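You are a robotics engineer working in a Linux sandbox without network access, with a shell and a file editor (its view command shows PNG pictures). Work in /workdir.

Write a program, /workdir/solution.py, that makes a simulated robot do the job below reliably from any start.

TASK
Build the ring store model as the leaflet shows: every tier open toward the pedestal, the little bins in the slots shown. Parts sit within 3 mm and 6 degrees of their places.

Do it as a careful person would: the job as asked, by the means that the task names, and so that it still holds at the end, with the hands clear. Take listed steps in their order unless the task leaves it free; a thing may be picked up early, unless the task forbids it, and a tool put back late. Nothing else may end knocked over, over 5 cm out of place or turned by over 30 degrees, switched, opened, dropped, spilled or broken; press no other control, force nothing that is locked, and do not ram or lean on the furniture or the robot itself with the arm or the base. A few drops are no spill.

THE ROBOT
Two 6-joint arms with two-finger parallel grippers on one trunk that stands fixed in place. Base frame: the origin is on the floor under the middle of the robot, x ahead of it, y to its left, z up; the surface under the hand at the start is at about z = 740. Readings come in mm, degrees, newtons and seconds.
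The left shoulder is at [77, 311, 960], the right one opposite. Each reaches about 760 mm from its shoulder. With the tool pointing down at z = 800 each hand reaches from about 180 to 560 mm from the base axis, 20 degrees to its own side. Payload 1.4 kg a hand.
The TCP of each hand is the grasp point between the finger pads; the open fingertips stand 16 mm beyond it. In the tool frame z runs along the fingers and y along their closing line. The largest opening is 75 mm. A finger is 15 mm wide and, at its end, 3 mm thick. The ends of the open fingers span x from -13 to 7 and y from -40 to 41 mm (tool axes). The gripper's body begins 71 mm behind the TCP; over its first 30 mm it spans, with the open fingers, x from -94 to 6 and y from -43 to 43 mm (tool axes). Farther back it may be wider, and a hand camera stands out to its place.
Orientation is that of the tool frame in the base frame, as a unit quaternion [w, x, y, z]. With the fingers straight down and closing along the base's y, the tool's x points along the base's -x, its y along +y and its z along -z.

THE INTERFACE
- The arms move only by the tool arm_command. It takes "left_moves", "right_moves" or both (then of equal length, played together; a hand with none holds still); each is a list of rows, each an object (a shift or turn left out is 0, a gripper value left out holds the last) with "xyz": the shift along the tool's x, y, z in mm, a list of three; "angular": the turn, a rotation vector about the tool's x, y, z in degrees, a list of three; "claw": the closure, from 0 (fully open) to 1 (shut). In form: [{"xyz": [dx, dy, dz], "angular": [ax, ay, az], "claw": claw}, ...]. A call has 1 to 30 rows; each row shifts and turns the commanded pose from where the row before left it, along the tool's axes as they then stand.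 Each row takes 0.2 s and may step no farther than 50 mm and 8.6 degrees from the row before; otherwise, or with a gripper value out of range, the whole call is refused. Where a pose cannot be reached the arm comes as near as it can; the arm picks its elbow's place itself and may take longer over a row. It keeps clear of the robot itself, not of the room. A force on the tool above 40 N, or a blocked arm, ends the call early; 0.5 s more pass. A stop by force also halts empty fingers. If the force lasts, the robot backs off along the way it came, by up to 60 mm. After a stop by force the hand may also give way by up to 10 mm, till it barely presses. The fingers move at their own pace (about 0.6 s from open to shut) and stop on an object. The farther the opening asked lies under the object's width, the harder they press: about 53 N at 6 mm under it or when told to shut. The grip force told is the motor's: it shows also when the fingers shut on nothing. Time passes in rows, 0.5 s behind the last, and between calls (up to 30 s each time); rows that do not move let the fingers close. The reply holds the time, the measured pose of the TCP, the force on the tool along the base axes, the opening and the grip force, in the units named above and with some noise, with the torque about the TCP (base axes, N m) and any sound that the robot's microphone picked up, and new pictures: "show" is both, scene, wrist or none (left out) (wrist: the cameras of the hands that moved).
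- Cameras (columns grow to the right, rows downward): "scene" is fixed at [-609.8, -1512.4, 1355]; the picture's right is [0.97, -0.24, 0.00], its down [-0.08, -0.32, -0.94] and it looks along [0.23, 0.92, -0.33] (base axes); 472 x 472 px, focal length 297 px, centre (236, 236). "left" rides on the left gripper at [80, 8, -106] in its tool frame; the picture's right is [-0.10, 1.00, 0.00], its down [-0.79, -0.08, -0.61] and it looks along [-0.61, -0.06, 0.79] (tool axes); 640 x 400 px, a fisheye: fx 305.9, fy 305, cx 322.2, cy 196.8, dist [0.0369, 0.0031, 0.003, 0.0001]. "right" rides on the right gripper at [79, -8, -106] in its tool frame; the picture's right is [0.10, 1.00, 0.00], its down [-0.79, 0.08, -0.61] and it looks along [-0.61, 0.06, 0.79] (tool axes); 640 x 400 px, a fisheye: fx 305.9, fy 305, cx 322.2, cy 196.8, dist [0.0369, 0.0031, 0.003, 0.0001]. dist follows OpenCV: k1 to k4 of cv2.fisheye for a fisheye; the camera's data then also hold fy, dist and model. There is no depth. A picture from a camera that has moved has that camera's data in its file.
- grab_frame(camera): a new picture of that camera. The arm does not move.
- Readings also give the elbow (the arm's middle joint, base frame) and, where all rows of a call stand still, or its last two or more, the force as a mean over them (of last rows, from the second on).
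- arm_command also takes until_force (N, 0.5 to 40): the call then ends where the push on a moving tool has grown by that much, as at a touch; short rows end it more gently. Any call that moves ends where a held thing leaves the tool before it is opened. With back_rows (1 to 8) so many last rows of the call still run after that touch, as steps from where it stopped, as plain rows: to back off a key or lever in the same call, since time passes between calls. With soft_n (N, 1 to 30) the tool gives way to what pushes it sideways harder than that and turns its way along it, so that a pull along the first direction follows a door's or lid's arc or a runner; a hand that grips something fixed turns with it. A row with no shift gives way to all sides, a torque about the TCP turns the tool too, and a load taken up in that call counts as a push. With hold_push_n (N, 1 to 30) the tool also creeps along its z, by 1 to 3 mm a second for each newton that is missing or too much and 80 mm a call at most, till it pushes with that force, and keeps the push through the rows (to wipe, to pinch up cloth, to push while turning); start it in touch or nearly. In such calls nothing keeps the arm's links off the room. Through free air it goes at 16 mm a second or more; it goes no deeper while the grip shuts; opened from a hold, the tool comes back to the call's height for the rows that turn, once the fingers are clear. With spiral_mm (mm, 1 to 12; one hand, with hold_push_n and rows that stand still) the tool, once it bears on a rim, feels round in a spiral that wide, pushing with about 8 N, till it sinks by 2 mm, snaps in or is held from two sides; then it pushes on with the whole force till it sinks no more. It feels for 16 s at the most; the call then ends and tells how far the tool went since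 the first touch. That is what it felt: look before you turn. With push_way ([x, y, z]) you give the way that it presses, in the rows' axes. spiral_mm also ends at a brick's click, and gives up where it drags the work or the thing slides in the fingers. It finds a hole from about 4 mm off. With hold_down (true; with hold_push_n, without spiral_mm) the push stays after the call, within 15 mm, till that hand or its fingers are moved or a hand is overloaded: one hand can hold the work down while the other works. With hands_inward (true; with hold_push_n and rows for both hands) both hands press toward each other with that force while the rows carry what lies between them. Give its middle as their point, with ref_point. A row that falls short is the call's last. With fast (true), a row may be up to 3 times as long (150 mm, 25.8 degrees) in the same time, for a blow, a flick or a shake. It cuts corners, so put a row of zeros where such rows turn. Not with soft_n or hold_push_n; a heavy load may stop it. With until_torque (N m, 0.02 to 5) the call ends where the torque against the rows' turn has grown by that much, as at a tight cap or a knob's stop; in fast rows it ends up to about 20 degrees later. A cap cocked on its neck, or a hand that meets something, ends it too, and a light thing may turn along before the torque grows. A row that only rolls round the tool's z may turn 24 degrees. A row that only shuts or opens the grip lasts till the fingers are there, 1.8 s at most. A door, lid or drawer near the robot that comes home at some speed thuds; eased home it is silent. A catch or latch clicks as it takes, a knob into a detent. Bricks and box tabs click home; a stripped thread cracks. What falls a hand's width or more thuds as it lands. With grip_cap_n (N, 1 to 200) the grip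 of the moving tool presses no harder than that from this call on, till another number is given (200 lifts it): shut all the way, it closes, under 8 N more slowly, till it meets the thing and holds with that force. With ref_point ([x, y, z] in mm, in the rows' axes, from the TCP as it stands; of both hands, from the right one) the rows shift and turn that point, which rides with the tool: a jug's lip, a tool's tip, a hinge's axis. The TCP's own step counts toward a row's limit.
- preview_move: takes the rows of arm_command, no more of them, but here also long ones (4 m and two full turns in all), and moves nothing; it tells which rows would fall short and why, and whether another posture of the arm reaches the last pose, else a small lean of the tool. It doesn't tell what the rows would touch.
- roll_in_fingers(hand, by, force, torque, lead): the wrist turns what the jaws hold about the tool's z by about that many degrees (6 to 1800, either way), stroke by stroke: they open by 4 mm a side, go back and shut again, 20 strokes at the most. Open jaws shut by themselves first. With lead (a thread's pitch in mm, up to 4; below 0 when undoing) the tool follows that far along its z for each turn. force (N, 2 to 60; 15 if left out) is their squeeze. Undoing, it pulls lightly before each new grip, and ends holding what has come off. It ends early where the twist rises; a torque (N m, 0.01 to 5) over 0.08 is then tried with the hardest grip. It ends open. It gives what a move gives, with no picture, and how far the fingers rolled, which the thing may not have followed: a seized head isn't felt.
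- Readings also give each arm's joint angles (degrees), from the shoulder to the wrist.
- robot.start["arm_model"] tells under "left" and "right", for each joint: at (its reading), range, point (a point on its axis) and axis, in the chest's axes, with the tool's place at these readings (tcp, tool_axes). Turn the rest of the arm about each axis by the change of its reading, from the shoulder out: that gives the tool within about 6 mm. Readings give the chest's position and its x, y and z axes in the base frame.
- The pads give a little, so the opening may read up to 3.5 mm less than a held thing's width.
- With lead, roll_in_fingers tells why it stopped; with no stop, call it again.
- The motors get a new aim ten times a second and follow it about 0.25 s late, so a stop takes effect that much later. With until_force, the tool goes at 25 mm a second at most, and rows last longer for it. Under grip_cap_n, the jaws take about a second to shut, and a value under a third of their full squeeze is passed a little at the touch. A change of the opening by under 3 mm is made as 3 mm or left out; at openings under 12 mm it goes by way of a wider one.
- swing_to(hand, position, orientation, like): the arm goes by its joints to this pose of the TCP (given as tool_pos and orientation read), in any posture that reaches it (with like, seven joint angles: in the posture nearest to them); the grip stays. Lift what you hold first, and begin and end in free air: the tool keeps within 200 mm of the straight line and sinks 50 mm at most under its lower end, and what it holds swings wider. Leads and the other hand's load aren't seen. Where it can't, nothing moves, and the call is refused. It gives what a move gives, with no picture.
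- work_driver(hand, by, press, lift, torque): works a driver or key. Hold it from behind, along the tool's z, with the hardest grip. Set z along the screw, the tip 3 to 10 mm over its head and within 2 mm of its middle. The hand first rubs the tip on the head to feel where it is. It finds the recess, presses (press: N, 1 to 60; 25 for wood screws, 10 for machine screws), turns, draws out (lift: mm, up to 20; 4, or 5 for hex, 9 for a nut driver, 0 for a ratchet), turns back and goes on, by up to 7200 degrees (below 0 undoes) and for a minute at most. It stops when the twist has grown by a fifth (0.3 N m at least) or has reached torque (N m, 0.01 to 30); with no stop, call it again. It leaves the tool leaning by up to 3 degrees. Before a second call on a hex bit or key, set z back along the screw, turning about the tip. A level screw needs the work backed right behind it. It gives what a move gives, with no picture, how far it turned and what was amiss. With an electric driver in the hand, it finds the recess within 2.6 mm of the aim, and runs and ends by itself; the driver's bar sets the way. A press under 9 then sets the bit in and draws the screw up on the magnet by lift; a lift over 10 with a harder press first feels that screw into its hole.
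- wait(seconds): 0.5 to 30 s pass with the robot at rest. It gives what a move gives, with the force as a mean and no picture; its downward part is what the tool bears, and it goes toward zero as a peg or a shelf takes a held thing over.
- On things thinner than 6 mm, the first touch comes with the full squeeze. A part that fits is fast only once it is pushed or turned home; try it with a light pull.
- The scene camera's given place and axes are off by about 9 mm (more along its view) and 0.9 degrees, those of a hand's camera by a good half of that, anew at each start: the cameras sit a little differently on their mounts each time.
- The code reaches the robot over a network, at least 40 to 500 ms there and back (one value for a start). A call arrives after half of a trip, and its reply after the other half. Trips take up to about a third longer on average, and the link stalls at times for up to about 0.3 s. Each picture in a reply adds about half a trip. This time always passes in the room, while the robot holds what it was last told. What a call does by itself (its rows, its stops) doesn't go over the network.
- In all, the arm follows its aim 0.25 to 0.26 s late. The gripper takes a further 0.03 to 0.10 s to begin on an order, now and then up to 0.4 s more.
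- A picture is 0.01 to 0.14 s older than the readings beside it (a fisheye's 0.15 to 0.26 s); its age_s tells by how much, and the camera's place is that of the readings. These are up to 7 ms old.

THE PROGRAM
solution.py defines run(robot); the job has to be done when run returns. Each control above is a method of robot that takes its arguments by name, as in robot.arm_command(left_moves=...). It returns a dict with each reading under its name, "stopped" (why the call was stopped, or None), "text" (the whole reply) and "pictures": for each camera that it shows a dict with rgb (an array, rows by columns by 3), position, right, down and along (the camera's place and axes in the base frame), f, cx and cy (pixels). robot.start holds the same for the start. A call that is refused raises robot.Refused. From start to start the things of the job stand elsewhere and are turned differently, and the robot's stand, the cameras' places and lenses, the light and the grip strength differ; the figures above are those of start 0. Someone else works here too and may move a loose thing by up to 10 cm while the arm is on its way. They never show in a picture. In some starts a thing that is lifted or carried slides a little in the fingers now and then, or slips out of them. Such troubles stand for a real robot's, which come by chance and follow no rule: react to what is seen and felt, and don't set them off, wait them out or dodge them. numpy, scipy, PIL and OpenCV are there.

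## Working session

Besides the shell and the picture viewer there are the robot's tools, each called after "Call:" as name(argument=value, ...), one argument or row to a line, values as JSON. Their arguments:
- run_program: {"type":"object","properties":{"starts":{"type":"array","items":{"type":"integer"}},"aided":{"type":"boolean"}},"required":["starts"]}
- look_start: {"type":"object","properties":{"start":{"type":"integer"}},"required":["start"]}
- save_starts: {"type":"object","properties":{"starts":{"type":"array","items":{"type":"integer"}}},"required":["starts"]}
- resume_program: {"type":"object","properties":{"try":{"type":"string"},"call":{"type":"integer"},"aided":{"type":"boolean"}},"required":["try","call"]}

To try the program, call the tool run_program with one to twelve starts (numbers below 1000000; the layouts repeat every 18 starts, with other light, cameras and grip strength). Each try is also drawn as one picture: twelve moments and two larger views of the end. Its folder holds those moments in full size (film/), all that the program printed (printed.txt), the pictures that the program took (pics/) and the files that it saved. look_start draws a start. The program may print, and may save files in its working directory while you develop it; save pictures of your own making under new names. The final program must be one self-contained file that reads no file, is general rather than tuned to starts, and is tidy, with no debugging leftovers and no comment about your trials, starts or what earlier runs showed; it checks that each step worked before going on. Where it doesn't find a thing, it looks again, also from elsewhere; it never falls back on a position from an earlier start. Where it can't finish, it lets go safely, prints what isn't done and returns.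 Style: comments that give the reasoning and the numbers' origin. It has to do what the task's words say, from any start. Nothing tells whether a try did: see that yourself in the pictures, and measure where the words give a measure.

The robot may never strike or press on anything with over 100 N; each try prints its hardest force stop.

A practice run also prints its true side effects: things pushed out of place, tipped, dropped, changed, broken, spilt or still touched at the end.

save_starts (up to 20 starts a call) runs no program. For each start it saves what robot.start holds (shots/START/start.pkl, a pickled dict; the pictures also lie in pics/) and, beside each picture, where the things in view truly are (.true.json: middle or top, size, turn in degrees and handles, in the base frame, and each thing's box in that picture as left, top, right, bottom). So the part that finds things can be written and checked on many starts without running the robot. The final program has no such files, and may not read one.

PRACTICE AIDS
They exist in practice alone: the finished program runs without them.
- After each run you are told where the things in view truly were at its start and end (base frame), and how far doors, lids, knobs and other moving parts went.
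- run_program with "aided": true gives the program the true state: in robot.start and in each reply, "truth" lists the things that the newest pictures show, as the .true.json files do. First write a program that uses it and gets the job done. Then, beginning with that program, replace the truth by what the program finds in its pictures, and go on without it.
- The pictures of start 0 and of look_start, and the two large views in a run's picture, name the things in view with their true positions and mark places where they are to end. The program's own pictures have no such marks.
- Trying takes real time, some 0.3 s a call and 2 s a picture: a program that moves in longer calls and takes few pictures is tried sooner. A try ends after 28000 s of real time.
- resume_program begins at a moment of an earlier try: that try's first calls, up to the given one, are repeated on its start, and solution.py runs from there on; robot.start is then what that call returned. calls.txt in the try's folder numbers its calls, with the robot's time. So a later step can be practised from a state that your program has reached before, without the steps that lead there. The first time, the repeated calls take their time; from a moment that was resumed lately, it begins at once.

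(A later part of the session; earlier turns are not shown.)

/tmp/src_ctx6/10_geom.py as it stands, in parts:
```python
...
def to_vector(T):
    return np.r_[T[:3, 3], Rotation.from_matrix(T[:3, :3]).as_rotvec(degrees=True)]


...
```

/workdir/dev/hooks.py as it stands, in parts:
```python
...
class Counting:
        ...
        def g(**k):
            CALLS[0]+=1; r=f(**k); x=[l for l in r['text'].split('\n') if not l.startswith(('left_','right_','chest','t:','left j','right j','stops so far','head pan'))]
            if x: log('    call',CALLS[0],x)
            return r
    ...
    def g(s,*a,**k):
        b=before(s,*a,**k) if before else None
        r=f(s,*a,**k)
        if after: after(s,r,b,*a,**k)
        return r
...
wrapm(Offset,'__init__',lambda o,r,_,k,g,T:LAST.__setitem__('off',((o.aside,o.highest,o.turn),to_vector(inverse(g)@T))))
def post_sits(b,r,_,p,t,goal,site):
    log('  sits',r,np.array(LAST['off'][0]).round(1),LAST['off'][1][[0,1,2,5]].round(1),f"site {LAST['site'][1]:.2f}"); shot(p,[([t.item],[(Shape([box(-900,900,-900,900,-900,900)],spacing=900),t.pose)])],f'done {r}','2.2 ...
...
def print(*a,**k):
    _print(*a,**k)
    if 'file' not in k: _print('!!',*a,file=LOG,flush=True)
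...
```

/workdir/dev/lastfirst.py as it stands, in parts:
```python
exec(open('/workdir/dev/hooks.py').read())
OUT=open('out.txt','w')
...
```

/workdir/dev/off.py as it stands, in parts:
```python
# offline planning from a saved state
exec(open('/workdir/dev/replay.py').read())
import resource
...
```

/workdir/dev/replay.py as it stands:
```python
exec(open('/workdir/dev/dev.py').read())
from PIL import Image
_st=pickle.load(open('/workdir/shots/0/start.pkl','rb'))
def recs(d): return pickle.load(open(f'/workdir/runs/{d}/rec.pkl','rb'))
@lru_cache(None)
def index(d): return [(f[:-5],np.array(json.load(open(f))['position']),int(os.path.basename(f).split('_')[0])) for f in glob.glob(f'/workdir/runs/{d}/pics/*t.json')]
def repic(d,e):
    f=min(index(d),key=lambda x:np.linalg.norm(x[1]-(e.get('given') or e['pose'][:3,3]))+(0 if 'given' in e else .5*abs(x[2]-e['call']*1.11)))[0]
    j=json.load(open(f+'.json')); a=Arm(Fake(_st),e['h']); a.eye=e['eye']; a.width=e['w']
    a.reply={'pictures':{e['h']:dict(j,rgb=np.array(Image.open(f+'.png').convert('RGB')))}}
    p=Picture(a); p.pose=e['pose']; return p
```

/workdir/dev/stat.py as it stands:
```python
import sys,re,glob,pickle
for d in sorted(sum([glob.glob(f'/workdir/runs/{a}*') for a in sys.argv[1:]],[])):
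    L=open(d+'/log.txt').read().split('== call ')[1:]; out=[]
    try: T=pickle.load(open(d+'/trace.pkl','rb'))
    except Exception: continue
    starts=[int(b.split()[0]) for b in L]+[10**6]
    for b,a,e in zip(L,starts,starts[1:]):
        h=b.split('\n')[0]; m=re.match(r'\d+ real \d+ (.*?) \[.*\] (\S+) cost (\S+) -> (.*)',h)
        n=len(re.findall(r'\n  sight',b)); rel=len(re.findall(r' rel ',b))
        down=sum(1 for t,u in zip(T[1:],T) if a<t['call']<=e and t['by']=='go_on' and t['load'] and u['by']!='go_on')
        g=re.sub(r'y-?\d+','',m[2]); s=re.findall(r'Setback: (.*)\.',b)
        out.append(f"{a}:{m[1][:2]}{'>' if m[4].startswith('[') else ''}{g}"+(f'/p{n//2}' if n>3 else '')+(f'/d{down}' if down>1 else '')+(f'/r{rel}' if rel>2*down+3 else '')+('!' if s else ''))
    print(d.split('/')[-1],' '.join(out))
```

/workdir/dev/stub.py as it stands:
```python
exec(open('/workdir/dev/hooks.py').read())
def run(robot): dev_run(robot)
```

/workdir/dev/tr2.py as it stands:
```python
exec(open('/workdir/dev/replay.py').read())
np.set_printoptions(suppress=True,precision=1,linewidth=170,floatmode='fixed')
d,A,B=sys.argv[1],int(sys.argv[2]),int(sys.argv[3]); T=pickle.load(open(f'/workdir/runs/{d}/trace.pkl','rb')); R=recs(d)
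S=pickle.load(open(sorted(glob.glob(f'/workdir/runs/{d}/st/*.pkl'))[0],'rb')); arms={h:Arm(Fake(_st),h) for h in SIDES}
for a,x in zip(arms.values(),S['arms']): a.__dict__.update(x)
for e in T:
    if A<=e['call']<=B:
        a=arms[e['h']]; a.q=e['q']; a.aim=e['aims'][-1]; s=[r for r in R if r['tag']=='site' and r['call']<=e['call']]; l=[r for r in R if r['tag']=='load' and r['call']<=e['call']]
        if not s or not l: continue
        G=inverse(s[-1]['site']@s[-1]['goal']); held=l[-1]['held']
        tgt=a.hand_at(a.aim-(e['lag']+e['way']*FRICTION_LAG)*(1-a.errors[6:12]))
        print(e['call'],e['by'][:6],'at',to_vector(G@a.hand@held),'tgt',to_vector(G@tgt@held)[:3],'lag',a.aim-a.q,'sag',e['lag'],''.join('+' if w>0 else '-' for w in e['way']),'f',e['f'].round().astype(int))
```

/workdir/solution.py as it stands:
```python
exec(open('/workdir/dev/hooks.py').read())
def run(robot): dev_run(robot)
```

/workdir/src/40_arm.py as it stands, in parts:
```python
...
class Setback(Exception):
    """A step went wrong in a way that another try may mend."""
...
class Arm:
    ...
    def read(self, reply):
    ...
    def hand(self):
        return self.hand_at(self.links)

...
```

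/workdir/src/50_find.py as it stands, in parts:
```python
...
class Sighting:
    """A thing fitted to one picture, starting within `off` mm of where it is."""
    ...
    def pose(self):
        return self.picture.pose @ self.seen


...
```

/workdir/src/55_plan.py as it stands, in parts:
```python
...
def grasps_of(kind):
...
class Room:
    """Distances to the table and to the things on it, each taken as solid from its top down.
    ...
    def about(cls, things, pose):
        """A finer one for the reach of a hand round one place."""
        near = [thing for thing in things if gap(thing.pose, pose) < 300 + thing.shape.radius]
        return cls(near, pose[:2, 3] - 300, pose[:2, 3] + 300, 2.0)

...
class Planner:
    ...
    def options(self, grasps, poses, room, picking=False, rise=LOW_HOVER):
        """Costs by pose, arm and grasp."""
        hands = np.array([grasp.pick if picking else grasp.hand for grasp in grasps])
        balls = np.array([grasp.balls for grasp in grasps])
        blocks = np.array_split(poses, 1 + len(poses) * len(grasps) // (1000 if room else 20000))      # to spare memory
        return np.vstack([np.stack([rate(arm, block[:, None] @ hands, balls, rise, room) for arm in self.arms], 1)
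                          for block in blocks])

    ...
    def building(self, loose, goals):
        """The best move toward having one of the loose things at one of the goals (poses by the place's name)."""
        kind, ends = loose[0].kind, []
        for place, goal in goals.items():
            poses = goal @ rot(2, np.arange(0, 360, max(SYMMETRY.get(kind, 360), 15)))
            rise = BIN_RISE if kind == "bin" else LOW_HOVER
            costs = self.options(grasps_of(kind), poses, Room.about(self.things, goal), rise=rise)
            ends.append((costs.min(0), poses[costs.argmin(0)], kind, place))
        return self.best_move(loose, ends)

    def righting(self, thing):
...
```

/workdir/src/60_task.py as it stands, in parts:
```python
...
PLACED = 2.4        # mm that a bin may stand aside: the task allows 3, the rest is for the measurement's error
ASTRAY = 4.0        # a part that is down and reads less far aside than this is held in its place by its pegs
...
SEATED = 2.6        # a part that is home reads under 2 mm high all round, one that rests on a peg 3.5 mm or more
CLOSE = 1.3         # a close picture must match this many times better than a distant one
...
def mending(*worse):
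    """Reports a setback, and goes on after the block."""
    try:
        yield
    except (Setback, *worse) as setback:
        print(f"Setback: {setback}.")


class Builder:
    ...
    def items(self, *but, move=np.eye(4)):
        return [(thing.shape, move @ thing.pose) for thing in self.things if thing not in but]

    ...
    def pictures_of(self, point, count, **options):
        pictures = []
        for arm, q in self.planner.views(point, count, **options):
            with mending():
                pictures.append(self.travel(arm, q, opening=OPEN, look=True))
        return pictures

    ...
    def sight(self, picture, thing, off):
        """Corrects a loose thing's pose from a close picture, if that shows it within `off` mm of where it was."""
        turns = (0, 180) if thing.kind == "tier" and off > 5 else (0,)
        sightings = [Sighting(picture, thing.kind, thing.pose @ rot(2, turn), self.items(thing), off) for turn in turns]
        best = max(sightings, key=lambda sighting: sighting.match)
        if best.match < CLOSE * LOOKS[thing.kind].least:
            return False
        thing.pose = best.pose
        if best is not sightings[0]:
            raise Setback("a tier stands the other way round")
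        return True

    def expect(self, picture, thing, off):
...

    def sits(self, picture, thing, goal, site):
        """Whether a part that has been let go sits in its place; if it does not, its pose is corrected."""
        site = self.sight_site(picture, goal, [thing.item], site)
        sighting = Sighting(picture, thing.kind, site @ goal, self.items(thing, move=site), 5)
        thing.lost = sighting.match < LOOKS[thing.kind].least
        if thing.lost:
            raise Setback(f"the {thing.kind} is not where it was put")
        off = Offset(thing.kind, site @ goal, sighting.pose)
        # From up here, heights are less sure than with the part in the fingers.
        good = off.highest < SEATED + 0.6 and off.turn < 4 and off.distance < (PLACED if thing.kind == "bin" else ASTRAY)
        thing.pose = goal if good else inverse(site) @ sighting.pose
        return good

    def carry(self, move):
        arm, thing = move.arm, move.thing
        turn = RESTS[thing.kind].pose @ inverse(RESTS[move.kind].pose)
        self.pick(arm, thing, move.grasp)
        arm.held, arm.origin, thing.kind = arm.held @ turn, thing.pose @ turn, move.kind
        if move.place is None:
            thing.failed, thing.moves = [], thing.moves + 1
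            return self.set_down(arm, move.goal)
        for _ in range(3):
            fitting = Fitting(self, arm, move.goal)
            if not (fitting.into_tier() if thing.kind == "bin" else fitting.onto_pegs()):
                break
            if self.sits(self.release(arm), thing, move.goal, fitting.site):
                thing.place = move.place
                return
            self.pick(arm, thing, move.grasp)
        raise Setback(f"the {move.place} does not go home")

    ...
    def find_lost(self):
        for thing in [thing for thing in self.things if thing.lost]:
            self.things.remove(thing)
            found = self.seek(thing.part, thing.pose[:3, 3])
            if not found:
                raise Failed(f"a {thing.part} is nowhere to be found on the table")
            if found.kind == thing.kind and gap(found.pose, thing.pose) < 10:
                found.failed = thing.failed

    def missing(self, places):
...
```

View /workdir/runs/034_start19/m/180.jpg

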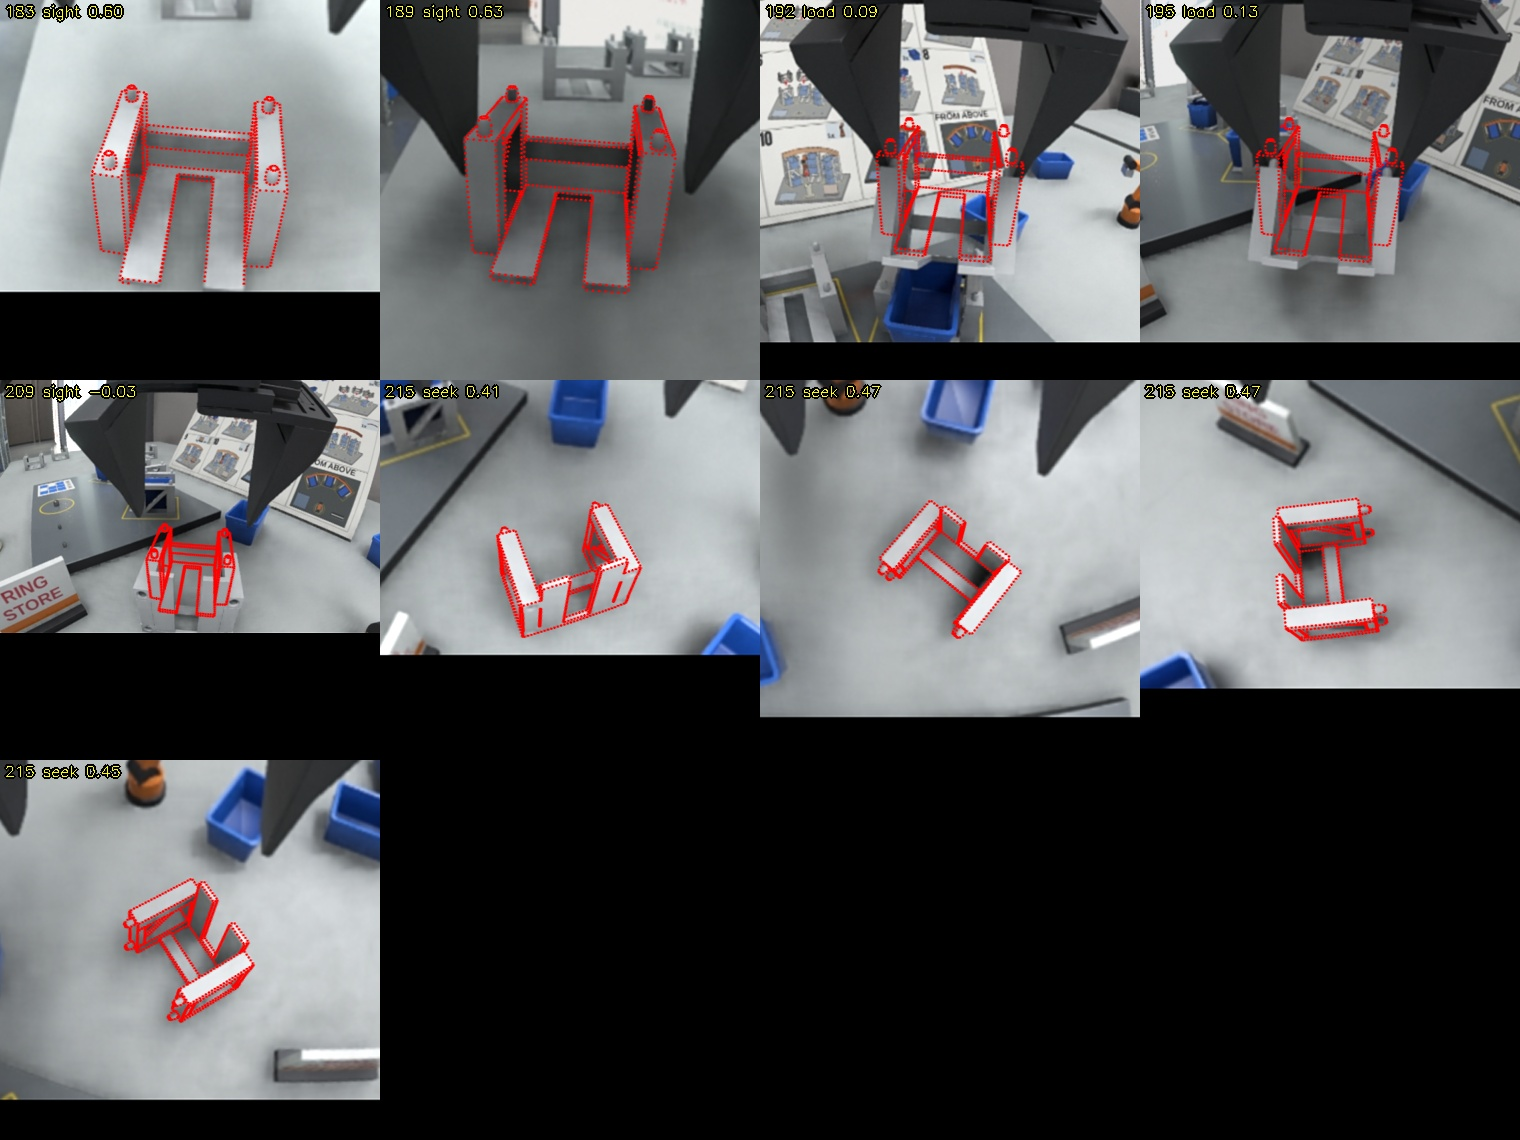

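```bash
cd /workdir && python dev/tr2.py 034_start19 182 196 2>&1 | cut -c1-200 | head -30; grep -n "call 18[0-9]\|call 19[0-9]" runs/034_start19/log.txt | cut -c1-250 | head; sed -n 185,197p runs/034_start19/calls.txt | cut -c1-150
```

```text
182 follow at [-228.0  -81.9   18.6  -10.3   24.1 -137.0] tgt [-231.4  -74.6   20.5] lag [ 0.0  2.6 -1.9 -0.3 -0.6 -0.5] sag [ 0.1  0.2 -0.5  0.4  0.4  0.3] +++-++ f [-5 -9  0]
184 run_in at [-230.4  -80.9  -13.0  -10.3   24.1 -137.2] tgt [-228.5  -80.8  -16.3] lag [ 0.3  1.5  0.9 -0.8  0.9  0.5] sag [ 0.1  0.2 -0.5  0.4  0.4  0.3] +++-++ f [1 0 3]
185 run_in at [-226.0  -81.6  -20.2   -9.9   23.9 -137.2] tgt [-228.5  -80.8  -16.3] lag [ 0.4  1.5 -0.0 -0.3  0.8  0.4] sag [-0.0  0.3  0.1 -0.1  0.4 -0.1] +++-++ f [2 1 3]
186 run_in at [-226.8  -83.3  -21.5   -9.7   24.1 -136.5] tgt [-228.5  -80.8  -16.3] lag [ 0.3  1.9 -1.6  0.7  0.7  0.7] sag [ 0.0  0.3 -0.4  0.1  0.3 -0.2] +++-++ f [-2 -5  0]
187 run_in at [-233.0  -79.6  -11.3  -10.3   25.1 -136.3] tgt [-228.5  -80.8  -16.3] lag [ 0.1  2.0 -0.2  0.2  0.9  0.5] sag [ 0.0  0.4 -1.1  0.6  0.2 -0.1] +++-++ f [1 0 3]
188 run_in at [-227.4  -81.7  -15.9   -9.9   24.1 -136.6] tgt [-228.5  -80.8  -16.3] lag [ 0.3  2.1 -0.9  0.2  0.8  0.7] sag [-0.1  0.6 -1.1  0.7  0.3 -0.1] +++-++ f [1 0 2]
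189 go_on at [-228.8  -79.8  -46.9   -9.9   24.5 -136.5] tgt [-228.2  -81.0  -48.6] lag [ 0.2  2.0 -0.4  0.1  0.8  0.7] sag [-0.1  0.7 -1.3  0.7  0.2 -0.0] +++-++ f [0 0 2]
190 grip at [-228.6  -80.2  -48.2  -10.0   24.4 -136.6] tgt [-228.2  -81.0  -48.6] lag [ 0.2  1.9 -0.5  0.2  0.8  0.6] sag [-0.1  0.7 -1.3  0.7  0.2 -0.0] +++-++ f [-2 -4  3]
191 follow at [-226.6  -83.0  -32.4   -9.5   23.1 -137.3] tgt [-232.2  -72.8    7.1] lag [ 0.2 -1.5 -2.0  1.3  0.5  0.4] sag [-0.1  0.7 -1.3  0.7  0.2 -0.0] +++-++ f [ 2  2 -4]
192 follow at [145.0 -99.6  40.1  -1.5  -0.1 -69.8] tgt [ 147.7 -101.7   69.8] lag [ 0.1 -2.0  0.1  1.2  1.3  1.0] sag [-0.1  0.7 -1.3  0.7  0.2 -0.0] +++-++ f [11  6  0]
193 follow at [146.5 -98.4  69.9  -1.5  -0.2 -70.4] tgt [ 148.0 -100.4   77.0] lag [ 0.2  0.9 -0.4  0.5  1.0  0.6] sag [-0.1  0.7 -1.3  0.7  0.2 -0.0] +++-++ f [-10  -6  -3]
194 follow at [ 223.2 -195.4  -12.8   -0.7    0.3   10.9] tgt [ 220.9 -195.4   -3.4] lag [ 0.1 -0.0  0.6 -0.0 -0.4 -0.2] sag [-0.1  0.7 -1.3  0.7  0.2 -0.0] +++-++ f [-1  0  2]
196 run_in at [ 219.1 -185.5  -32.5    1.3    0.0   10.6] tgt [ 216.8 -194.7  -44.1] lag [ 0.2  2.5  1.2 -0.7  1.0  0.1] sag [-0.1  0.7 -1.3  0.7  0.2 -0.0] +++-++ f [-3  0  8]
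80:== call 180 real 320 tier [345. 200. -15.] Rw58y90p30 cost 0.2 -> tier 2 of the right tower 
185 652.9 s arm_command
186 656.2 s arm_command
187 659.7 s arm_command
188 663.0 s arm_command
189 665.6 s arm_command
190 668.2 s arm_command
191 670.1 s arm_command
192 676.5 s arm_command
193 679.7 s arm_command
194 687.3 s arm_command
195 688.4 s arm_command
196 693.2 s arm_command
197 697.0 s arm_command
```

Call:
look_start(
  start=0,
)

```text
t: 0.0
left_tool_pos: [333.3, 511.6, 957.9]
left_orientation: [0.001, -0.006, 1.0, 0.008]
left_contact_force: [-1.0, -0.7, -0.6]
left_ft_torque: [0.01, 0.02, 0.03]
left_gripper_width: 74.9
left_finger_force: 0.1
left_joint angles: [-33.5, 23.9, 0.0, 80.6, 74.9, 90.7, -32.7]
left_elbow: [166.0, 370.0, 1201.1]
right_tool_pos: [314.9, -534.1, 957.4]
right_orientation: [0.003, 0.006, 1.0, -0.009]
right_contact_force: [0.4, 0.2, -0.5]
right_ft_torque: [0.01, 0.03, 0.0]
right_gripper_width: 74.9
right_finger_force: 0.1
right_joint angles: [-37.8, 23.3, 0.0, 81.5, 74.4, 90.7, -37.1]
right_elbow: [158.0, -375.9, 1203.2]
chest position: [-0.1, 0.0, 960.0]
chest axes: [[1.0, -0.0002, 0.0], [0.0002, 1.0, 0.0], [0.0, 0.0, 1.0]]
pictures: runs/035_start0/pics/000_scene.png, runs/035_start0/pics/000_right.png, runs/035_start0/pics/000_left.png
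```

View /workdir/runs/035_start0/pics/000_scene.png

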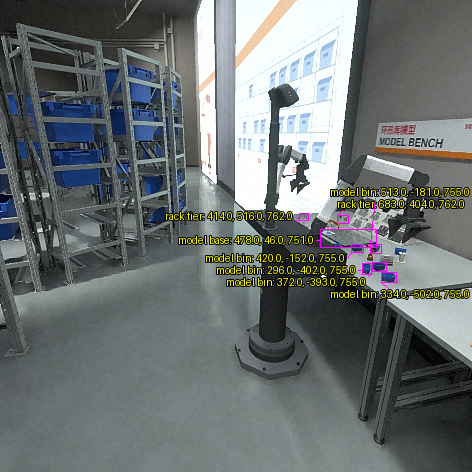

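```bash
cd /workdir && ls runs/035_start0/pics runs/034_start22 | head -30; python - <<'E'
import json,glob
for f in glob.glob('/workdir/runs/035_start0/pics/*scene*.json'):
    print(f); print(open(f).read()[:1500])
E
```

```text
runs/034_start22:
calls.txt
film
film.png
log.txt
m
pics
printed.txt
rec.pkl
solution.py
st
trace.pkl

runs/035_start0/pics:
000_left.json
000_left.png
000_right.json
000_right.png
000_scene.json
000_scene.png
/workdir/runs/035_start0/pics/000_scene.json
{"position": [-609.8, -1512.4, 1355.0], "right": [0.9703, -0.2421, 0.0], "down": [-0.0791, -0.3173, -0.945], "along": [0.2287, 0.9169, -0.327], "f": 297.1, "cx": 236.0, "cy": 236.0, "age_s": 0.136}
```

```bash
cd /workdir && python - <<'E'
import re
p='src/60_task.py'; s=open(p).read()
def rep(a,b):
    global s
    assert s.count(a)==1,a
    s=s.replace(a,b)
rep('''        turns = (0, 180) if thing.kind == "tier" and off > 5 else (0,)
        sightings = [Sighting(picture, thing.kind, thing.pose @ rot(2, turn), self.items(thing), off) for turn in turns]
        best = max(sightings, key=lambda sighting: sighting.match)
        if best.match < CLOSE * LOOKS[thing.kind].least:
            return False
        thing.pose = best.pose
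        if best is not sightings[0]:
            raise Setback("a tier stands the other way round")
        return True
''','''        # A wide search can be led off by a like part nearby, so a narrow one competes.
        tries = [(0, 2.5), (0, off)] + [(180, off)] * (thing.kind == "tier" and off > 5)
        fits = [(Sighting(picture, thing.kind, thing.pose @ rot(2, turn), self.items(thing), span), turn)
                for turn, span in tries]
        best, turn = max(fits, key=lambda fit: fit[0].match)
        if best.match < CLOSE * LOOKS[thing.kind].least:
            return False
        thing.pose = best.pose
        if turn:
            raise Setback("a tier stands the other way round")
        return True
''')
rep('''    def sits(self, picture, thing, goal, site):
''','''    def sits(self, picture, thing, goal, site, tries):
''')
rep('''        # From up here, heights are less sure than with the part in the fingers.
        good = off.highest < SEATED + 0.6 and off.turn < 4 and off.distance < (PLACED if thing.kind == "bin" else ASTRAY)
''','''        # From up here, heights are less sure than with the part in the fingers, the small bin's least of all.
        high, aside = (5, PLACED + 0.3 * (tries - 2)) if thing.kind == "bin" else (SEATED + 0.6, ASTRAY)
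        good = off.highest < high and off.distance < aside and off.turn < 4
''')
rep('''        for _ in range(3):
            fitting = Fitting''','''        for tries in (1, 2, 3):
            fitting = Fitting''')
rep("thing, move.goal, fitting.site):","thing, move.goal, fitting.site, tries):")
rep('''        for thing in [thing for thing in self.things if thing.lost]:
            self.things.remove(thing)
''','''        for thing in [thing for thing in self.things if thing.lost]:
            if thing.pose[2, 3] > PLATE_Z - 4:      # it was on the model, where a search of the table would miss it
                with mending():
                    thing.lost = not any(self.sight(p, thing, 6) for p in self.pictures_of(thing.pose[:3, 3], 3))
                if not thing.lost:
                    continue
            self.things.remove(thing)
''')
open(p,'w').write(s)
p='src/55_plan.py'; s=open(p).read()
rep('''            costs = self.options(grasps_of(kind), poses, Room.about(self.things, goal), rise=rise)
''','''            costs = self.options(grasps_of(kind), poses, Room.about(self.things, goal), rise=rise)
            if kind == "bin":       # a camera that looks straight down cannot tell how high a bin hangs
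                costs += [1.5 * (grasp.hand[2, 0] > 0.1) for grasp in grasps_of(kind)]
''')
open(p,'w').write(s)
p='dev/hooks.py'; s=open(p).read()
rep("def post_sits(b,r,_,p,t,goal,site):","def post_sits(b,r,_,p,t,goal,site,n):")
open(p,'w').write(s)
E
cat dev/dev.py | head -20; python - <<'E'
exec(open('/workdir/dev/dev.py').read())
print([(round(g.hand[2,0],2),g.width) for g in grasps_of('bin')[:6]])
E
```

```text
import os; os.environ["OMP_NUM_THREADS"]=os.environ["OPENBLAS_NUM_THREADS"]="1"
import glob,pickle,json,sys,os,time
for _f in sorted(glob.glob('/workdir/src/[1-9]*.py')): exec(compile(open(_f).read(),_f,'exec'))
exec(open('/workdir/dev/draw.py').read())
class Fake:
    def __init__(s,r): s.start=r
def truth(s):
    th={}
    for f in glob.glob(f'/workdir/shots/{s%18}/pics/*.true.json'):
        for t in json.load(open(f))['things']: th[(t['name'],tuple(t['centre']))]=t
    out=[]
    for t in th.values():
        k=t['name'].split()[1]; T=upright(*t['centre'][:2],PLATE_Z if k=='base' else TABLE_Z,t['yaw'])
        out.append((k,T@shift(0,5.5,0) if k=='tier' else T))
    return out
def loadsurvey(d):
    L=pickle.load(open(d+'/survey.pkl','rb')); st=pickle.load(open('/workdir/shots/0/start.pkl','rb')); arms={h:Arm(Fake(st),h) for h in SIDES}
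    def pic(e):
        a=arms[e['h']]; a.q=e['q']; a.aim=e['q']+e['lag']; a.width=e['w']; a.reply={'pictures':{e['h']:e['pic']}}; return Picture(a)
    P=[pic(e) for e in L[2:]]
[(np.float64(0.26), 16), (np.float64(0.17), 16), (np.float64(0.09), 16), (np.float64(-0.0), 16), (np.float64(-0.09), 16), (np.float64(-0.17), 16)]
```

```bash
cd /workdir && cat dev/replay.py | head -30; sed -n 268,275p runs/034_start18/calls.txt
```

```text
exec(open('/workdir/dev/dev.py').read())
from PIL import Image
_st=pickle.load(open('/workdir/shots/0/start.pkl','rb'))
def recs(d): return pickle.load(open(f'/workdir/runs/{d}/rec.pkl','rb'))
@lru_cache(None)
def index(d): return [(f[:-5],np.array(json.load(open(f))['position']),int(os.path.basename(f).split('_')[0])) for f in glob.glob(f'/workdir/runs/{d}/pics/*t.json')]
def repic(d,e):
    f=min(index(d),key=lambda x:np.linalg.norm(x[1]-(e.get('given') or e['pose'][:3,3]))+(0 if 'given' in e else .5*abs(x[2]-e['call']*1.11)))[0]
    j=json.load(open(f+'.json')); a=Arm(Fake(_st),e['h']); a.eye=e['eye']; a.width=e['w']
    a.reply={'pictures':{e['h']:dict(j,rgb=np.array(Image.open(f+'.png').convert('RGB')))}}
    p=Picture(a); p.pose=e['pose']; return p
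268 842.3 s arm_command
269 843.7 s arm_command
270 846.3 s arm_command
271 848.8 s arm_command
272 851.0 s arm_command
273 857.5 s arm_command
274 863.2 s arm_command
275 869.9 s arm_command
```

```bash
cd /workdir && python - <<'E'
exec(open('/workdir/dev/replay.py').read())
d='034_start18'
e=[e for e in recs(d) if e['tag']=='sight' and e['call']>266][0]
p=repic(d,e); k,T,_=e['things'][e['i']]; others=[(SHAPES[a],b) for n,(a,b,c) in enumerate(e['things']) if n!=e['i']]
for off in (2.5,4,6,8):
    s=Sighting(p,k,T,others,off); print(off,round(s.match,2),to_vector(inverse(T)@s.pose).round(1))
E
cp dev/stub.py solution.py
```

```text
2.5 0.76 [-0.7  1.3  1.9 -0.1 -0.   0. ]
4 0.76 [-0.7  1.3  1.9 -0.1 -0.   0.1]
6 0.56 [-0.1  3.5 14.9 -0.6 -0.1 -0.2]
8 0.56 [-0.1  3.6 15.1 -0.6 -0.1 -0.2]
```

Call:
run_program(
  starts=[27,28,29,30,31,35],
)

```text
start 27: the program ran to its end; ended at 2684 s after 795 calls; force stops 0; side effects: none; picture: runs/036_start27/film.png
truly, at the start (base frame, mm): model base middle [512.0, -7.0, 751.0], turned 92.0 degrees; rack tier middle [275.0, 193.0, 762.0], turned 10.0 degrees; rack tier middle [285.0, 289.0, 762.0], turned -96.0 degrees; rack tier middle [384.0, 431.0, 762.0], turned -86.0 degrees; model bin middle [555.0, -212.0, 755.0], turned -44.0 degrees; model bin middle [384.0, -199.0, 755.0], turned 152.0 degrees; rack tier middle [317.0, 71.0, 762.0], turned 30.0 degrees; rack tier middle [387.0, 340.0, 762.0], turned 128.0 degrees; rack tier middle [276.0, 375.0, 762.0], turned -170.0 degrees; model bin middle [468.0, -502.0, 755.0], turned 78.0 degrees; model bin middle [336.0, -367.0, 755.0], turned -165.0 degrees; rack tier middle [448.0, 201.0, 762.0], turned -76.0 degrees; rack tier middle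 [482.0, 321.0, 762.0], turned -90.0 degrees; rack tier middle [475.0, 434.0, 762.0], turned 101.0 degrees; model bin middle [343.0, -90.0, 755.0], turned 26.0 degrees; model bin middle [661.0, -448.0, 755.0], turned 17.0 degrees
truly, at the end (base frame, mm): model base middle [512.0, -7.0, 751.0], turned 92.0 degrees; rack tier middle [465.0, 71.0, 776.0], turned 57.0 degrees; rack tier middle [443.0, -11.0, 854.0], turned 93.0 degrees; rack tier middle [472.0, -90.0, 776.0], turned 127.0 degrees; model bin middle [447.0, -11.0, 811.0], turned -88.0 degrees; model bin middle [448.0, -11.0, 850.0], turned 93.0 degrees; rack tier middle [443.0, -10.0, 776.0], turned 92.0 degrees; rack tier middle [465.0, 71.0, 815.0], turned 57.0 degrees; rack tier middle [443.0, -10.0, 815.0], turned 92.0 degrees; model bin middle [477.0, -88.0, 850.0], turned 127.0 degrees; model bin middle [470.0, 68.0, 811.0], turned 58.0 degrees; rack tier middle [472.0, -91.0, 854.0], turned 127.0 degrees; rack tier middle [472.0, -90.0, 815.0], turned 127.0 degrees; rack tier middle [465.0, 71.0, 854.0], turned 58.0 degrees; model bin middle [469.0, 69.0, 772.0], turned 58.0 degrees; model bin middle [468.0, 68.0, 850.0], turned 59.0 degrees
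Setback: a sign is not where it was.
EXC Failed('a figure could not be set in')
calls 795 real 1329 missing ['figure']

start 28: the program ran to its end; ended at 1432 s after 436 calls; force stops 0; side effects: none; picture: runs/036_start28/film.png
truly, at the start (base frame, mm): model base middle [495.0, 10.0, 751.0], turned 175.0 degrees; rack tier middle [532.0, 324.0, 762.0], turned -15.0 degrees; rack tier middle [329.0, 381.0, 762.0], turned -157.0 degrees; rack tier middle [449.0, 425.0, 762.0], turned 12.0 degrees; model bin middle [398.0, -280.0, 755.0], turned 57.0 degrees; model bin middle [401.0, -476.0, 755.0], turned -78.0 degrees; rack tier middle [631.0, 220.0, 762.0], turned 144.0 degrees; rack tier middle [322.0, 531.0, 762.0], turned -79.0 degrees; rack tier middle [432.0, 535.0, 762.0], turned 179.0 degrees; model bin middle [322.0, -155.0, 755.0], turned 85.0 degrees; model bin middle [399.0, -383.0, 755.0], turned -133.0 degrees; rack tier middle [489.0, 206.0, 762.0], turned 160.0 degrees; rack tier middle [394.0, 272.0, 762.0], turned 158.0 degrees; rack tier middle [536.0, 409.0, 762.0], turned -91.0 degrees; model bin middle [607.0, -373.0, 755.0], turned -170.0 degrees; model bin middle [432.0, -179.0, 755.0], turned 57.0 degrees
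truly, at the end (base frame, mm): model base middle [495.0, 10.0, 751.0], turned 175.0 degrees; rack tier middle [410.0, -26.0, 815.0], turned 140.0 degrees; rack tier middle [489.0, -59.0, 776.0], turned 175.0 degrees; rack tier middle [572.0, -40.0, 776.0], turned -149.0 degrees; model bin middle [489.0, -53.0, 811.0], turned 174.0 degrees; model bin middle [413.0, -24.0, 772.0], turned -40.0 degrees; rack tier middle [571.0, -40.0, 854.0], turned -149.0 degrees; rack tier middle [410.0, -26.0, 776.0], turned 140.0 degrees; rack tier middle [489.0, -59.0, 854.0], turned 175.0 degrees; model bin middle [413.0, -22.0, 811.0], turned 140.0 degrees; model bin middle [414.0, -23.0, 850.0], turned -41.0 degrees; rack tier middle [410.0, -26.0, 854.0], turned 141.0 degrees; rack tier middle [488.0, -59.0, 815.0], turned 175.0 degrees; rack tier middle [571.0, -40.0, 815.0], turned -149.0 degrees; model bin middle [570.0, -38.0, 850.0], turned -149.0 degrees; model bin middle [569.0, -37.0, 772.0], turned 30.0 degrees
calls 436 real 700 missing []

start 29: the program ran to its end; ended at 1430 s after 459 calls; force stops 0; side effects: none; picture: runs/036_start29/film.png
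truly, at the start (base frame, mm): model base middle [485.0, -112.0, 751.0], turned 80.0 degrees; rack tier middle [406.0, 95.0, 762.0], turned -96.0 degrees; rack tier middle [374.0, 177.0, 762.0], turned -103.0 degrees; rack tier middle [398.0, 262.0, 762.0], turned -102.0 degrees; model bin middle [411.0, -318.0, 755.0], turned -88.0 degrees; model bin middle [474.0, -588.0, 755.0], turned 23.0 degrees; rack tier middle [487.0, 117.0, 762.0], turned -89.0 degrees; rack tier middle [549.0, 261.0, 762.0], turned 97.0 degrees; rack tier middle [610.0, 362.0, 762.0], turned 76.0 degrees; model bin middle [693.0, -270.0, 755.0], turned -37.0 degrees; model bin middle [493.0, -442.0, 755.0], turned 12.0 degrees; rack tier middle [648.0, 98.0, 762.0], turned -78.0 degrees; rack tier middle [565.0, 183.0, 762.0], turned 3.0 degrees; rack tier middle [450.0, 383.0, 762.0], turned 141.0 degrees; model bin middle [665.0, -118.0, 755.0], turned 150.0 degrees; model bin middle [691.0, -402.0, 755.0], turned 108.0 degrees
truly, at the end (base frame, mm): model base middle [485.0, -112.0, 751.0], turned 80.0 degrees; rack tier middle [428.0, -185.0, 776.0], turned 116.0 degrees; rack tier middle [428.0, -185.0, 815.0], turned 116.0 degrees; rack tier middle [416.0, -101.0, 854.0], turned 81.0 degrees; model bin middle [420.0, -101.0, 811.0], turned -100.0 degrees; model bin middle [430.0, -182.0, 850.0], turned 115.0 degrees; rack tier middle [455.0, -25.0, 854.0], turned 46.0 degrees; rack tier middle [416.0, -101.0, 815.0], turned 81.0 degrees; rack tier middle [417.0, -101.0, 776.0], turned 80.0 degrees; model bin middle [458.0, -29.0, 850.0], turned -134.0 degrees; rack tier middle [428.0, -185.0, 854.0], turned 116.0 degrees; rack tier middle [455.0, -25.0, 815.0], turned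 46.0 degrees; rack tier middle [455.0, -25.0, 776.0], turned 46.0 degrees; model bin middle [431.0, -183.0, 772.0], turned -65.0 degrees; model bin middle [420.0, -101.0, 850.0], turned 80.0 degrees; curved tie beam middle [416.0, -101.0, 880.0], turned 81.0 degrees
calls 459 real 724 missing []

start 30: the program ran to its end; ended at 1396 s after 458 calls; force stops 0; side effects: none; picture: runs/036_start30/film.png
truly, at the start (base frame, mm): model base middle [471.0, -53.0, 751.0], turned -89.0 degrees; rack tier middle [277.0, 136.0, 762.0], turned -35.0 degrees; rack tier middle [280.0, 261.0, 762.0], turned -128.0 degrees; rack tier middle [277.0, 382.0, 762.0], turned -26.0 degrees; model bin middle [318.0, -350.0, 755.0], turned -1.0 degrees; model bin middle [531.0, -517.0, 755.0], turned 39.0 degrees; rack tier middle [392.0, 142.0, 762.0], turned -100.0 degrees; rack tier middle [392.0, 244.0, 762.0], turned -132.0 degrees; rack tier middle [427.0, 334.0, 762.0], turned -81.0 degrees; model bin middle [277.0, -255.0, 755.0], turned 74.0 degrees; model bin middle [421.0, -251.0, 755.0], turned 50.0 degrees; rack tier middle [479.0, 165.0, 762.0], turned -95.0 degrees; rack tier middle [370.0, 457.0, 762.0], turned 12.0 degrees; rack tier middle [735.0, 240.0, 762.0], turned -105.0 degrees; model bin middle [281.0, -15.0, 755.0], turned -93.0 degrees; model bin middle [446.0, -447.0, 755.0], turned -115.0 degrees
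truly, at the end (base frame, mm): model base middle [471.0, -53.0, 751.0], turned -89.0 degrees; rack tier middle [515.0, -133.0, 776.0], turned -124.0 degrees; rack tier middle [539.0, -52.0, 815.0], turned -89.0 degrees; rack tier middle [515.0, -133.0, 815.0], turned -123.0 degrees; model bin middle [512.0, -130.0, 811.0], turned 56.0 degrees; model bin middle [535.0, -51.0, 850.0], turned 92.0 degrees; rack tier middle [539.0, -52.0, 776.0], turned -89.0 degrees; rack tier middle [512.0, 29.0, 815.0], turned -54.0 degrees; rack tier middle [539.0, -52.0, 854.0], turned -89.0 degrees; model bin middle [510.0, 28.0, 850.0], turned -54.0 degrees; model bin middle [511.0, -131.0, 772.0], turned 56.0 degrees; rack tier middle [513.0, 29.0, 776.0], turned -54.0 degrees; rack tier middle [512.0, 29.0, 854.0], turned -54.0 degrees; rack tier middle [515.0, -133.0, 854.0], turned -124.0 degrees; model bin middle [510.0, -132.0, 850.0], turned -125.0 degrees; model bin middle [536.0, -51.0, 811.0], turned -88.0 degrees
Setback: a pedestal is not where it was.
calls 458 real 707 missing []

start 31: the program ran to its end; ended at 1914 s after 560 calls; force stops 0; side effects: none; picture: runs/036_start31/film.png
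truly, at the start (base frame, mm): model base middle [395.0, -60.0, 751.0], turned -90.0 degrees; rack tier middle [222.0, -53.0, 762.0], turned 2.0 degrees; rack tier middle [365.0, 288.0, 762.0], turned 173.0 degrees; rack tier middle [362.0, 379.0, 762.0], turned 26.0 degrees; model bin middle [219.0, -121.0, 755.0], turned 104.0 degrees; model bin middle [327.0, -398.0, 755.0], turned -100.0 degrees; rack tier middle [319.0, 140.0, 762.0], turned -72.0 degrees; rack tier middle [216.0, 149.0, 762.0], turned -173.0 degrees; rack tier middle [250.0, 360.0, 762.0], turned -135.0 degrees; model bin middle [358.0, -253.0, 755.0], turned -24.0 degrees; model bin middle [268.0, -582.0, 755.0], turned 100.0 degrees; rack tier middle [224.0, 43.0, 762.0], turned -63.0 degrees; rack tier middle [428.0, 172.0, 762.0], turned -15.0 degrees; rack tier middle [606.0, 210.0, 762.0], turned -172.0 degrees; model bin middle [249.0, -376.0, 755.0], turned -4.0 degrees; model bin middle [456.0, -436.0, 755.0], turned 75.0 degrees
truly, at the end (base frame, mm): model base middle [395.0, -60.0, 751.0], turned -90.0 degrees; rack tier middle [438.0, -141.0, 815.0], turned -125.0 degrees; model bin middle [436.0, 17.0, 850.0], turned 126.0 degrees; model bin middle [437.0, -139.0, 850.0], turned -125.0 degrees; rack tier middle [438.0, 21.0, 776.0], turned -55.0 degrees; rack tier middle [438.0, -141.0, 854.0], turned -125.0 degrees; rack tier middle [464.0, -61.0, 854.0], turned -90.0 degrees; model bin middle [459.0, -61.0, 811.0], turned -91.0 degrees; model bin middle [434.0, -140.0, 772.0], turned 54.0 degrees; rack tier middle [438.0, -141.0, 776.0], turned -125.0 degrees; rack tier middle [438.0, 21.0, 815.0], turned -55.0 degrees; rack tier middle [438.0, 21.0, 854.0], turned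 -55.0 degrees; model bin middle [460.0, -61.0, 850.0], turned 90.0 degrees; model bin middle [434.0, -139.0, 811.0], turned 54.0 degrees; model bin middle [435.0, 19.0, 772.0], turned -56.0 degrees; curved tie beam middle [464.0, -61.0, 880.0], turned -90.0 degrees
Setback: the right arm fell short: stopped in row 9 (right hand): the held thing left the tool; the commanded pose is now the measured one.
Setback: the tier has slipped out of the fingers.
Setback: the left arm fell short: stopped in row 6 (left hand): the held thing left the tool; the commanded pose is now the measured one.
Setback: the tier has slipped out of the fingers.
Setback: the left arm fell short: stopped in row 10 (left hand): the held thing left the tool; the commanded pose is now the measured one.
Setback: the tier has slipped out of the fingers.
Setback: a tier is not where it was.
calls 560 real 876 missing []

start 35: the program ran to its end; ended at 1209 s after 398 calls; force stops 0; side effects: none; picture: runs/036_start35/film.png
truly, at the start (base frame, mm): model base middle [383.0, 40.0, 751.0], turned 2.0 degrees; rack tier middle [288.0, 213.0, 762.0], turned 115.0 degrees; rack tier middle [292.0, 361.0, 762.0], turned 54.0 degrees; rack tier middle [280.0, 473.0, 762.0], turned 88.0 degrees; model bin middle [366.0, -237.0, 755.0], turned -154.0 degrees; model bin middle [340.0, -449.0, 755.0], turned -136.0 degrees; rack tier middle [481.0, 216.0, 762.0], turned -90.0 degrees; rack tier middle [380.0, 299.0, 762.0], turned -82.0 degrees; rack tier middle [442.0, 420.0, 762.0], turned -84.0 degrees; model bin middle [650.0, -343.0, 755.0], turned 173.0 degrees; model bin middle [421.0, -423.0, 755.0], turned -79.0 degrees; rack tier middle [471.0, 305.0, 762.0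], turned -111.0 degrees; rack tier middle [364.0, 530.0, 762.0], turned -164.0 degrees; rack tier middle [633.0, 456.0, 762.0], turned 124.0 degrees; model bin middle [310.0, -307.0, 755.0], turned 87.0 degrees; model bin middle [586.0, -145.0, 755.0], turned 9.0 degrees
truly, at the end (base frame, mm): model base middle [383.0, 40.0, 751.0], turned 2.0 degrees; rack tier middle [300.0, 79.0, 815.0], turned 37.0 degrees; rack tier middle [380.0, 109.0, 776.0], turned 2.0 degrees; rack tier middle [380.0, 109.0, 815.0], turned 2.0 degrees; model bin middle [460.0, 85.0, 811.0], turned -32.0 degrees; rack tier middle [462.0, 87.0, 815.0], turned -32.0 degrees; rack tier middle [462.0, 87.0, 776.0], turned -32.0 degrees; rack tier middle [380.0, 109.0, 854.0], turned 2.0 degrees; model bin middle [382.0, 105.0, 850.0], turned -178.0 degrees; model bin middle [381.0, 105.0, 811.0], turned 2.0 degrees; rack tier middle [462.0, 87.0, 854.0], turned -32.0 degrees; rack tier middle [300.0, 80.0, 776.0], turned 37.0 degrees; rack tier middle [301.0, 79.0, 854.0], turned 38.0 degrees; model bin middle [303.0, 76.0, 850.0], turned 37.0 degrees; model bin middle [460.0, 84.0, 850.0], turned -32.0 degrees; curved tie beam middle [380.0, 109.0, 880.0], turned 3.0 degrees
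Setback: a tier is not where it was.
calls 398 real 651 missing []
```

```bash
cd /workdir && python dev/stat.py 036; grep -n "== call.*figure" runs/036_start27/log.txt | cut -c1-150
```

```text
036_start27 24:tiLw58p10 40:tiLw58p10 53:tiLw44p25 69:biRw16p10/d4 102:biLw16p10/d2 121:tiLw58p10 135:tiLw58p20 157:tiLw44p25 176:biRw16p15/d2 199:bi>Rw16p10 211:biLw16p20/d2 231:tiLw58p10 245:tiLw44p20 263:ti>Lw58p10 274:tiRw58p20 295:biRw16p15 313:biRw16p15/d2 333:bi>Rw56p45 348:biLw16p15 365:beLw9p-10/d15/r47 477:siLw5p50! 562:si>Rw60p10 575:siLw5p50 594:peRw31p50/d2 616:fi>Rw18p10 628:fi>Rw18p10 639:fi>Rw18p10 650:fi>Rw18p10 662:fi>Rw18p10 673:fi>Rw18p10 684:fi>Rw18p10 695:fi>Rw18p10 706:fi>Rw18p10 717:fi>Rw18p10 728:fi>Rw18p10 739:fi>Rw18p10 750:fi>Rw18p10 761:fi>Rw18p10 772:fi>Rw18p10 784:fi>Rw18p10
036_start28 24:tiLw58p10 41:tiLw58p35 58:tiLw58p40 77:biRw16p10/d2 96:biLw16p40/d2 122:tiLw58p10 139:tiLw58p45 157:tiLw44p25 172:biRw16p10/d2 193:biRw16p15/d2 212:tiLw58p10 226:tiLw44p30 246:ti>Lw44p25/p2 262:tiLw58p45 275:biRw16p10 291:biRw16p25 304:bi>Rw56p25 315:biLw16p45/p2/d2 341:beLw9p30 360:siRw5p25 374:peRw31p50/p3 402:fi>Rw48p45 415:fiLw18p-10
036_start29 24:bi>Rw37p40S 38:tiLw58p20 52:tiLw58p25/p2 76:tiRw44p20 94:biRw16p10 110:biRw16p10/d2 131:tiLw58p20 146:tiLw58p25 160:tiRw44p25 178:biRw16p10/d2 195:biRw16p-5 211:tiLw44p25 229:tiLw44p-10 245:ti>Lw58p45 259:tiRw58p20 279:biRw16p15 294:bi>Rw16p45 307:biRw16p15/d2 327:si>Rw60p25 338:bi>Rw37p45S 351:biLw16p25/d2 376:be>Lw9p45S 390:beLw9p30/p3 416:siRw5p45 429:peRw31p25 445:fiRw48p45
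036_start30 24:tiRw58p10 44:tiLw58p30 63:tiRw58p35 83:biRw16p10/d3 109:biRw16p25/d2 132:tiLw58p30 148:tiLw58p40 166:ti>Lw58p0 178:tiRw58p25 194:biRw16p10 211:biRw16p25 227:tiLw58p45 246:tiLw44p20 268:tiLw58p45/p4 299:biRw16p30 321:bi>Rw16p-10 333:biRw16p10 349:bi>Rw16p-10 360:biRw16p30 379:beLw9p30 398:siRw5p20 416:peRw31p10! 423:peRw31p10 438:fiRw18p0
036_start31 24:bi>Lw37p-20 35:ti>Lw44p-10 48:tiLw58p10 61:tiLw58p30 80:tiRw58p-20! 101:tiRw58p-20 119:biRw16p10 136:biRw16p10 157:tiLw58p20 172:tiRw58p40 193:tiLw58p30! 214:ti>Lw58p-30! 230:tiLw58p35 253:biRw16p10 270:biRw16p10 287:tiRw44p-10/p4 326:ti>Lw58p-10! 339:ti>Lw58p0 351:tiRw58p10 370:ti>Lw44p25 384:tiLw58p35 400:biRw16p0 419:biLw16p-5 435:bi>Rw56p-30 448:biRw16p10 466:beLw9p20 493:siRw5p-10/p2 519:peRw31p10 541:fiRw48p0
036_start35 24:tiLw58p10 42:tiLw58p10 55:tiLw58p0 70:biRw16p10 86:biRw16p25/d3 109:tiLw58p0! 117:tiLw58p10 136:tiLw58p-10 153:tiLw58p-10 170:biRw16p20 187:biRw16p30 203:tiLw58p35 220:tiLw58p10 236:tiLw58p0 249:biRw16p-5/d2 272:bi>Rw56p35 284:biRw16p25 298:bi>Rw56p20 309:biRw16p35 325:be>Lw9p20 339:beLw9p10 354:siRw60p20 368:peRw31p35 381:fiRw18p10
326:== call 616 real 1131 figure [ 412. -293.  -11.] Rw18y90p10 cost 11.1 -> [ 320. -130.   30.] 
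332:== call 628 real 1146 figure [ 319. -131.   30.] Rw18y90p10 cost 11.3 -> [ 320. -130.   30.] 
338:== call 639 real 1159 figure [ 319. -130.   30.] Rw18y90p10 cost 11.8 -> [ 320. -130.   30.] 
344:== call 650 real 1170 figure [ 318. -131.   30.] Rw18y90p10 cost 12.3 -> [ 320. -130.   30.] 
350:== call 662 real 1182 figure [ 319. -130.   30.] Rw18y90p10 cost 12.8 -> [ 320. -130.   30.] 
356:== call 673 real 1194 figure [ 318. -131.   30.] Rw18y90p10 cost 13.3 -> [ 320. -130.   30.] 
362:== call 684 real 1206 figure [ 319. -130.   30.] Rw18y90p10 cost 13.8 -> [ 320. -130.   30.] 
368:== call 695 real 1219 figure [ 318. -130.   30.] Rw18y90p10 cost 14.3 -> [ 320. -130.   30.] 
374:== call 706 real 1232 figure [ 319. -131.   30.] Rw18y90p10 cost 14.8 -> [ 320. -130.   30.] 
380:== call 717 real 1245 figure [ 318. -130.   30.] Rw18y90p10 cost 15.3 -> [ 320. -130.   30.] 
386:== call 728 real 1257 figure [ 317. -131.   30.] Rw18y90p10 cost 15.8 -> [ 320. -130.   30.] 
392:== call 739 real 1269 figure [ 319. -131.   30.] Rw18y90p10 cost 16.3 -> [ 320. -130.   30.] 
398:== call 750 real 1281 figure [ 318. -131.   30.] Rw18y90p10 cost 16.8 -> [ 320. -130.   30.] 
404:== call 761 real 1293 figure [ 318. -130.   30.] Rw18y90p10 cost 17.3 -> [ 320. -130.   30.] 
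410:== call 772 real 1306 figure [ 319. -131.   30.] Rw18y90p10 cost 17.8 -> [ 320. -130.   30.] 
416:== call 784 real 1318 figure [ 318. -132.   30.] Rw18y90p10 cost 18.3 -> [ 320. -130.   30.] 
```

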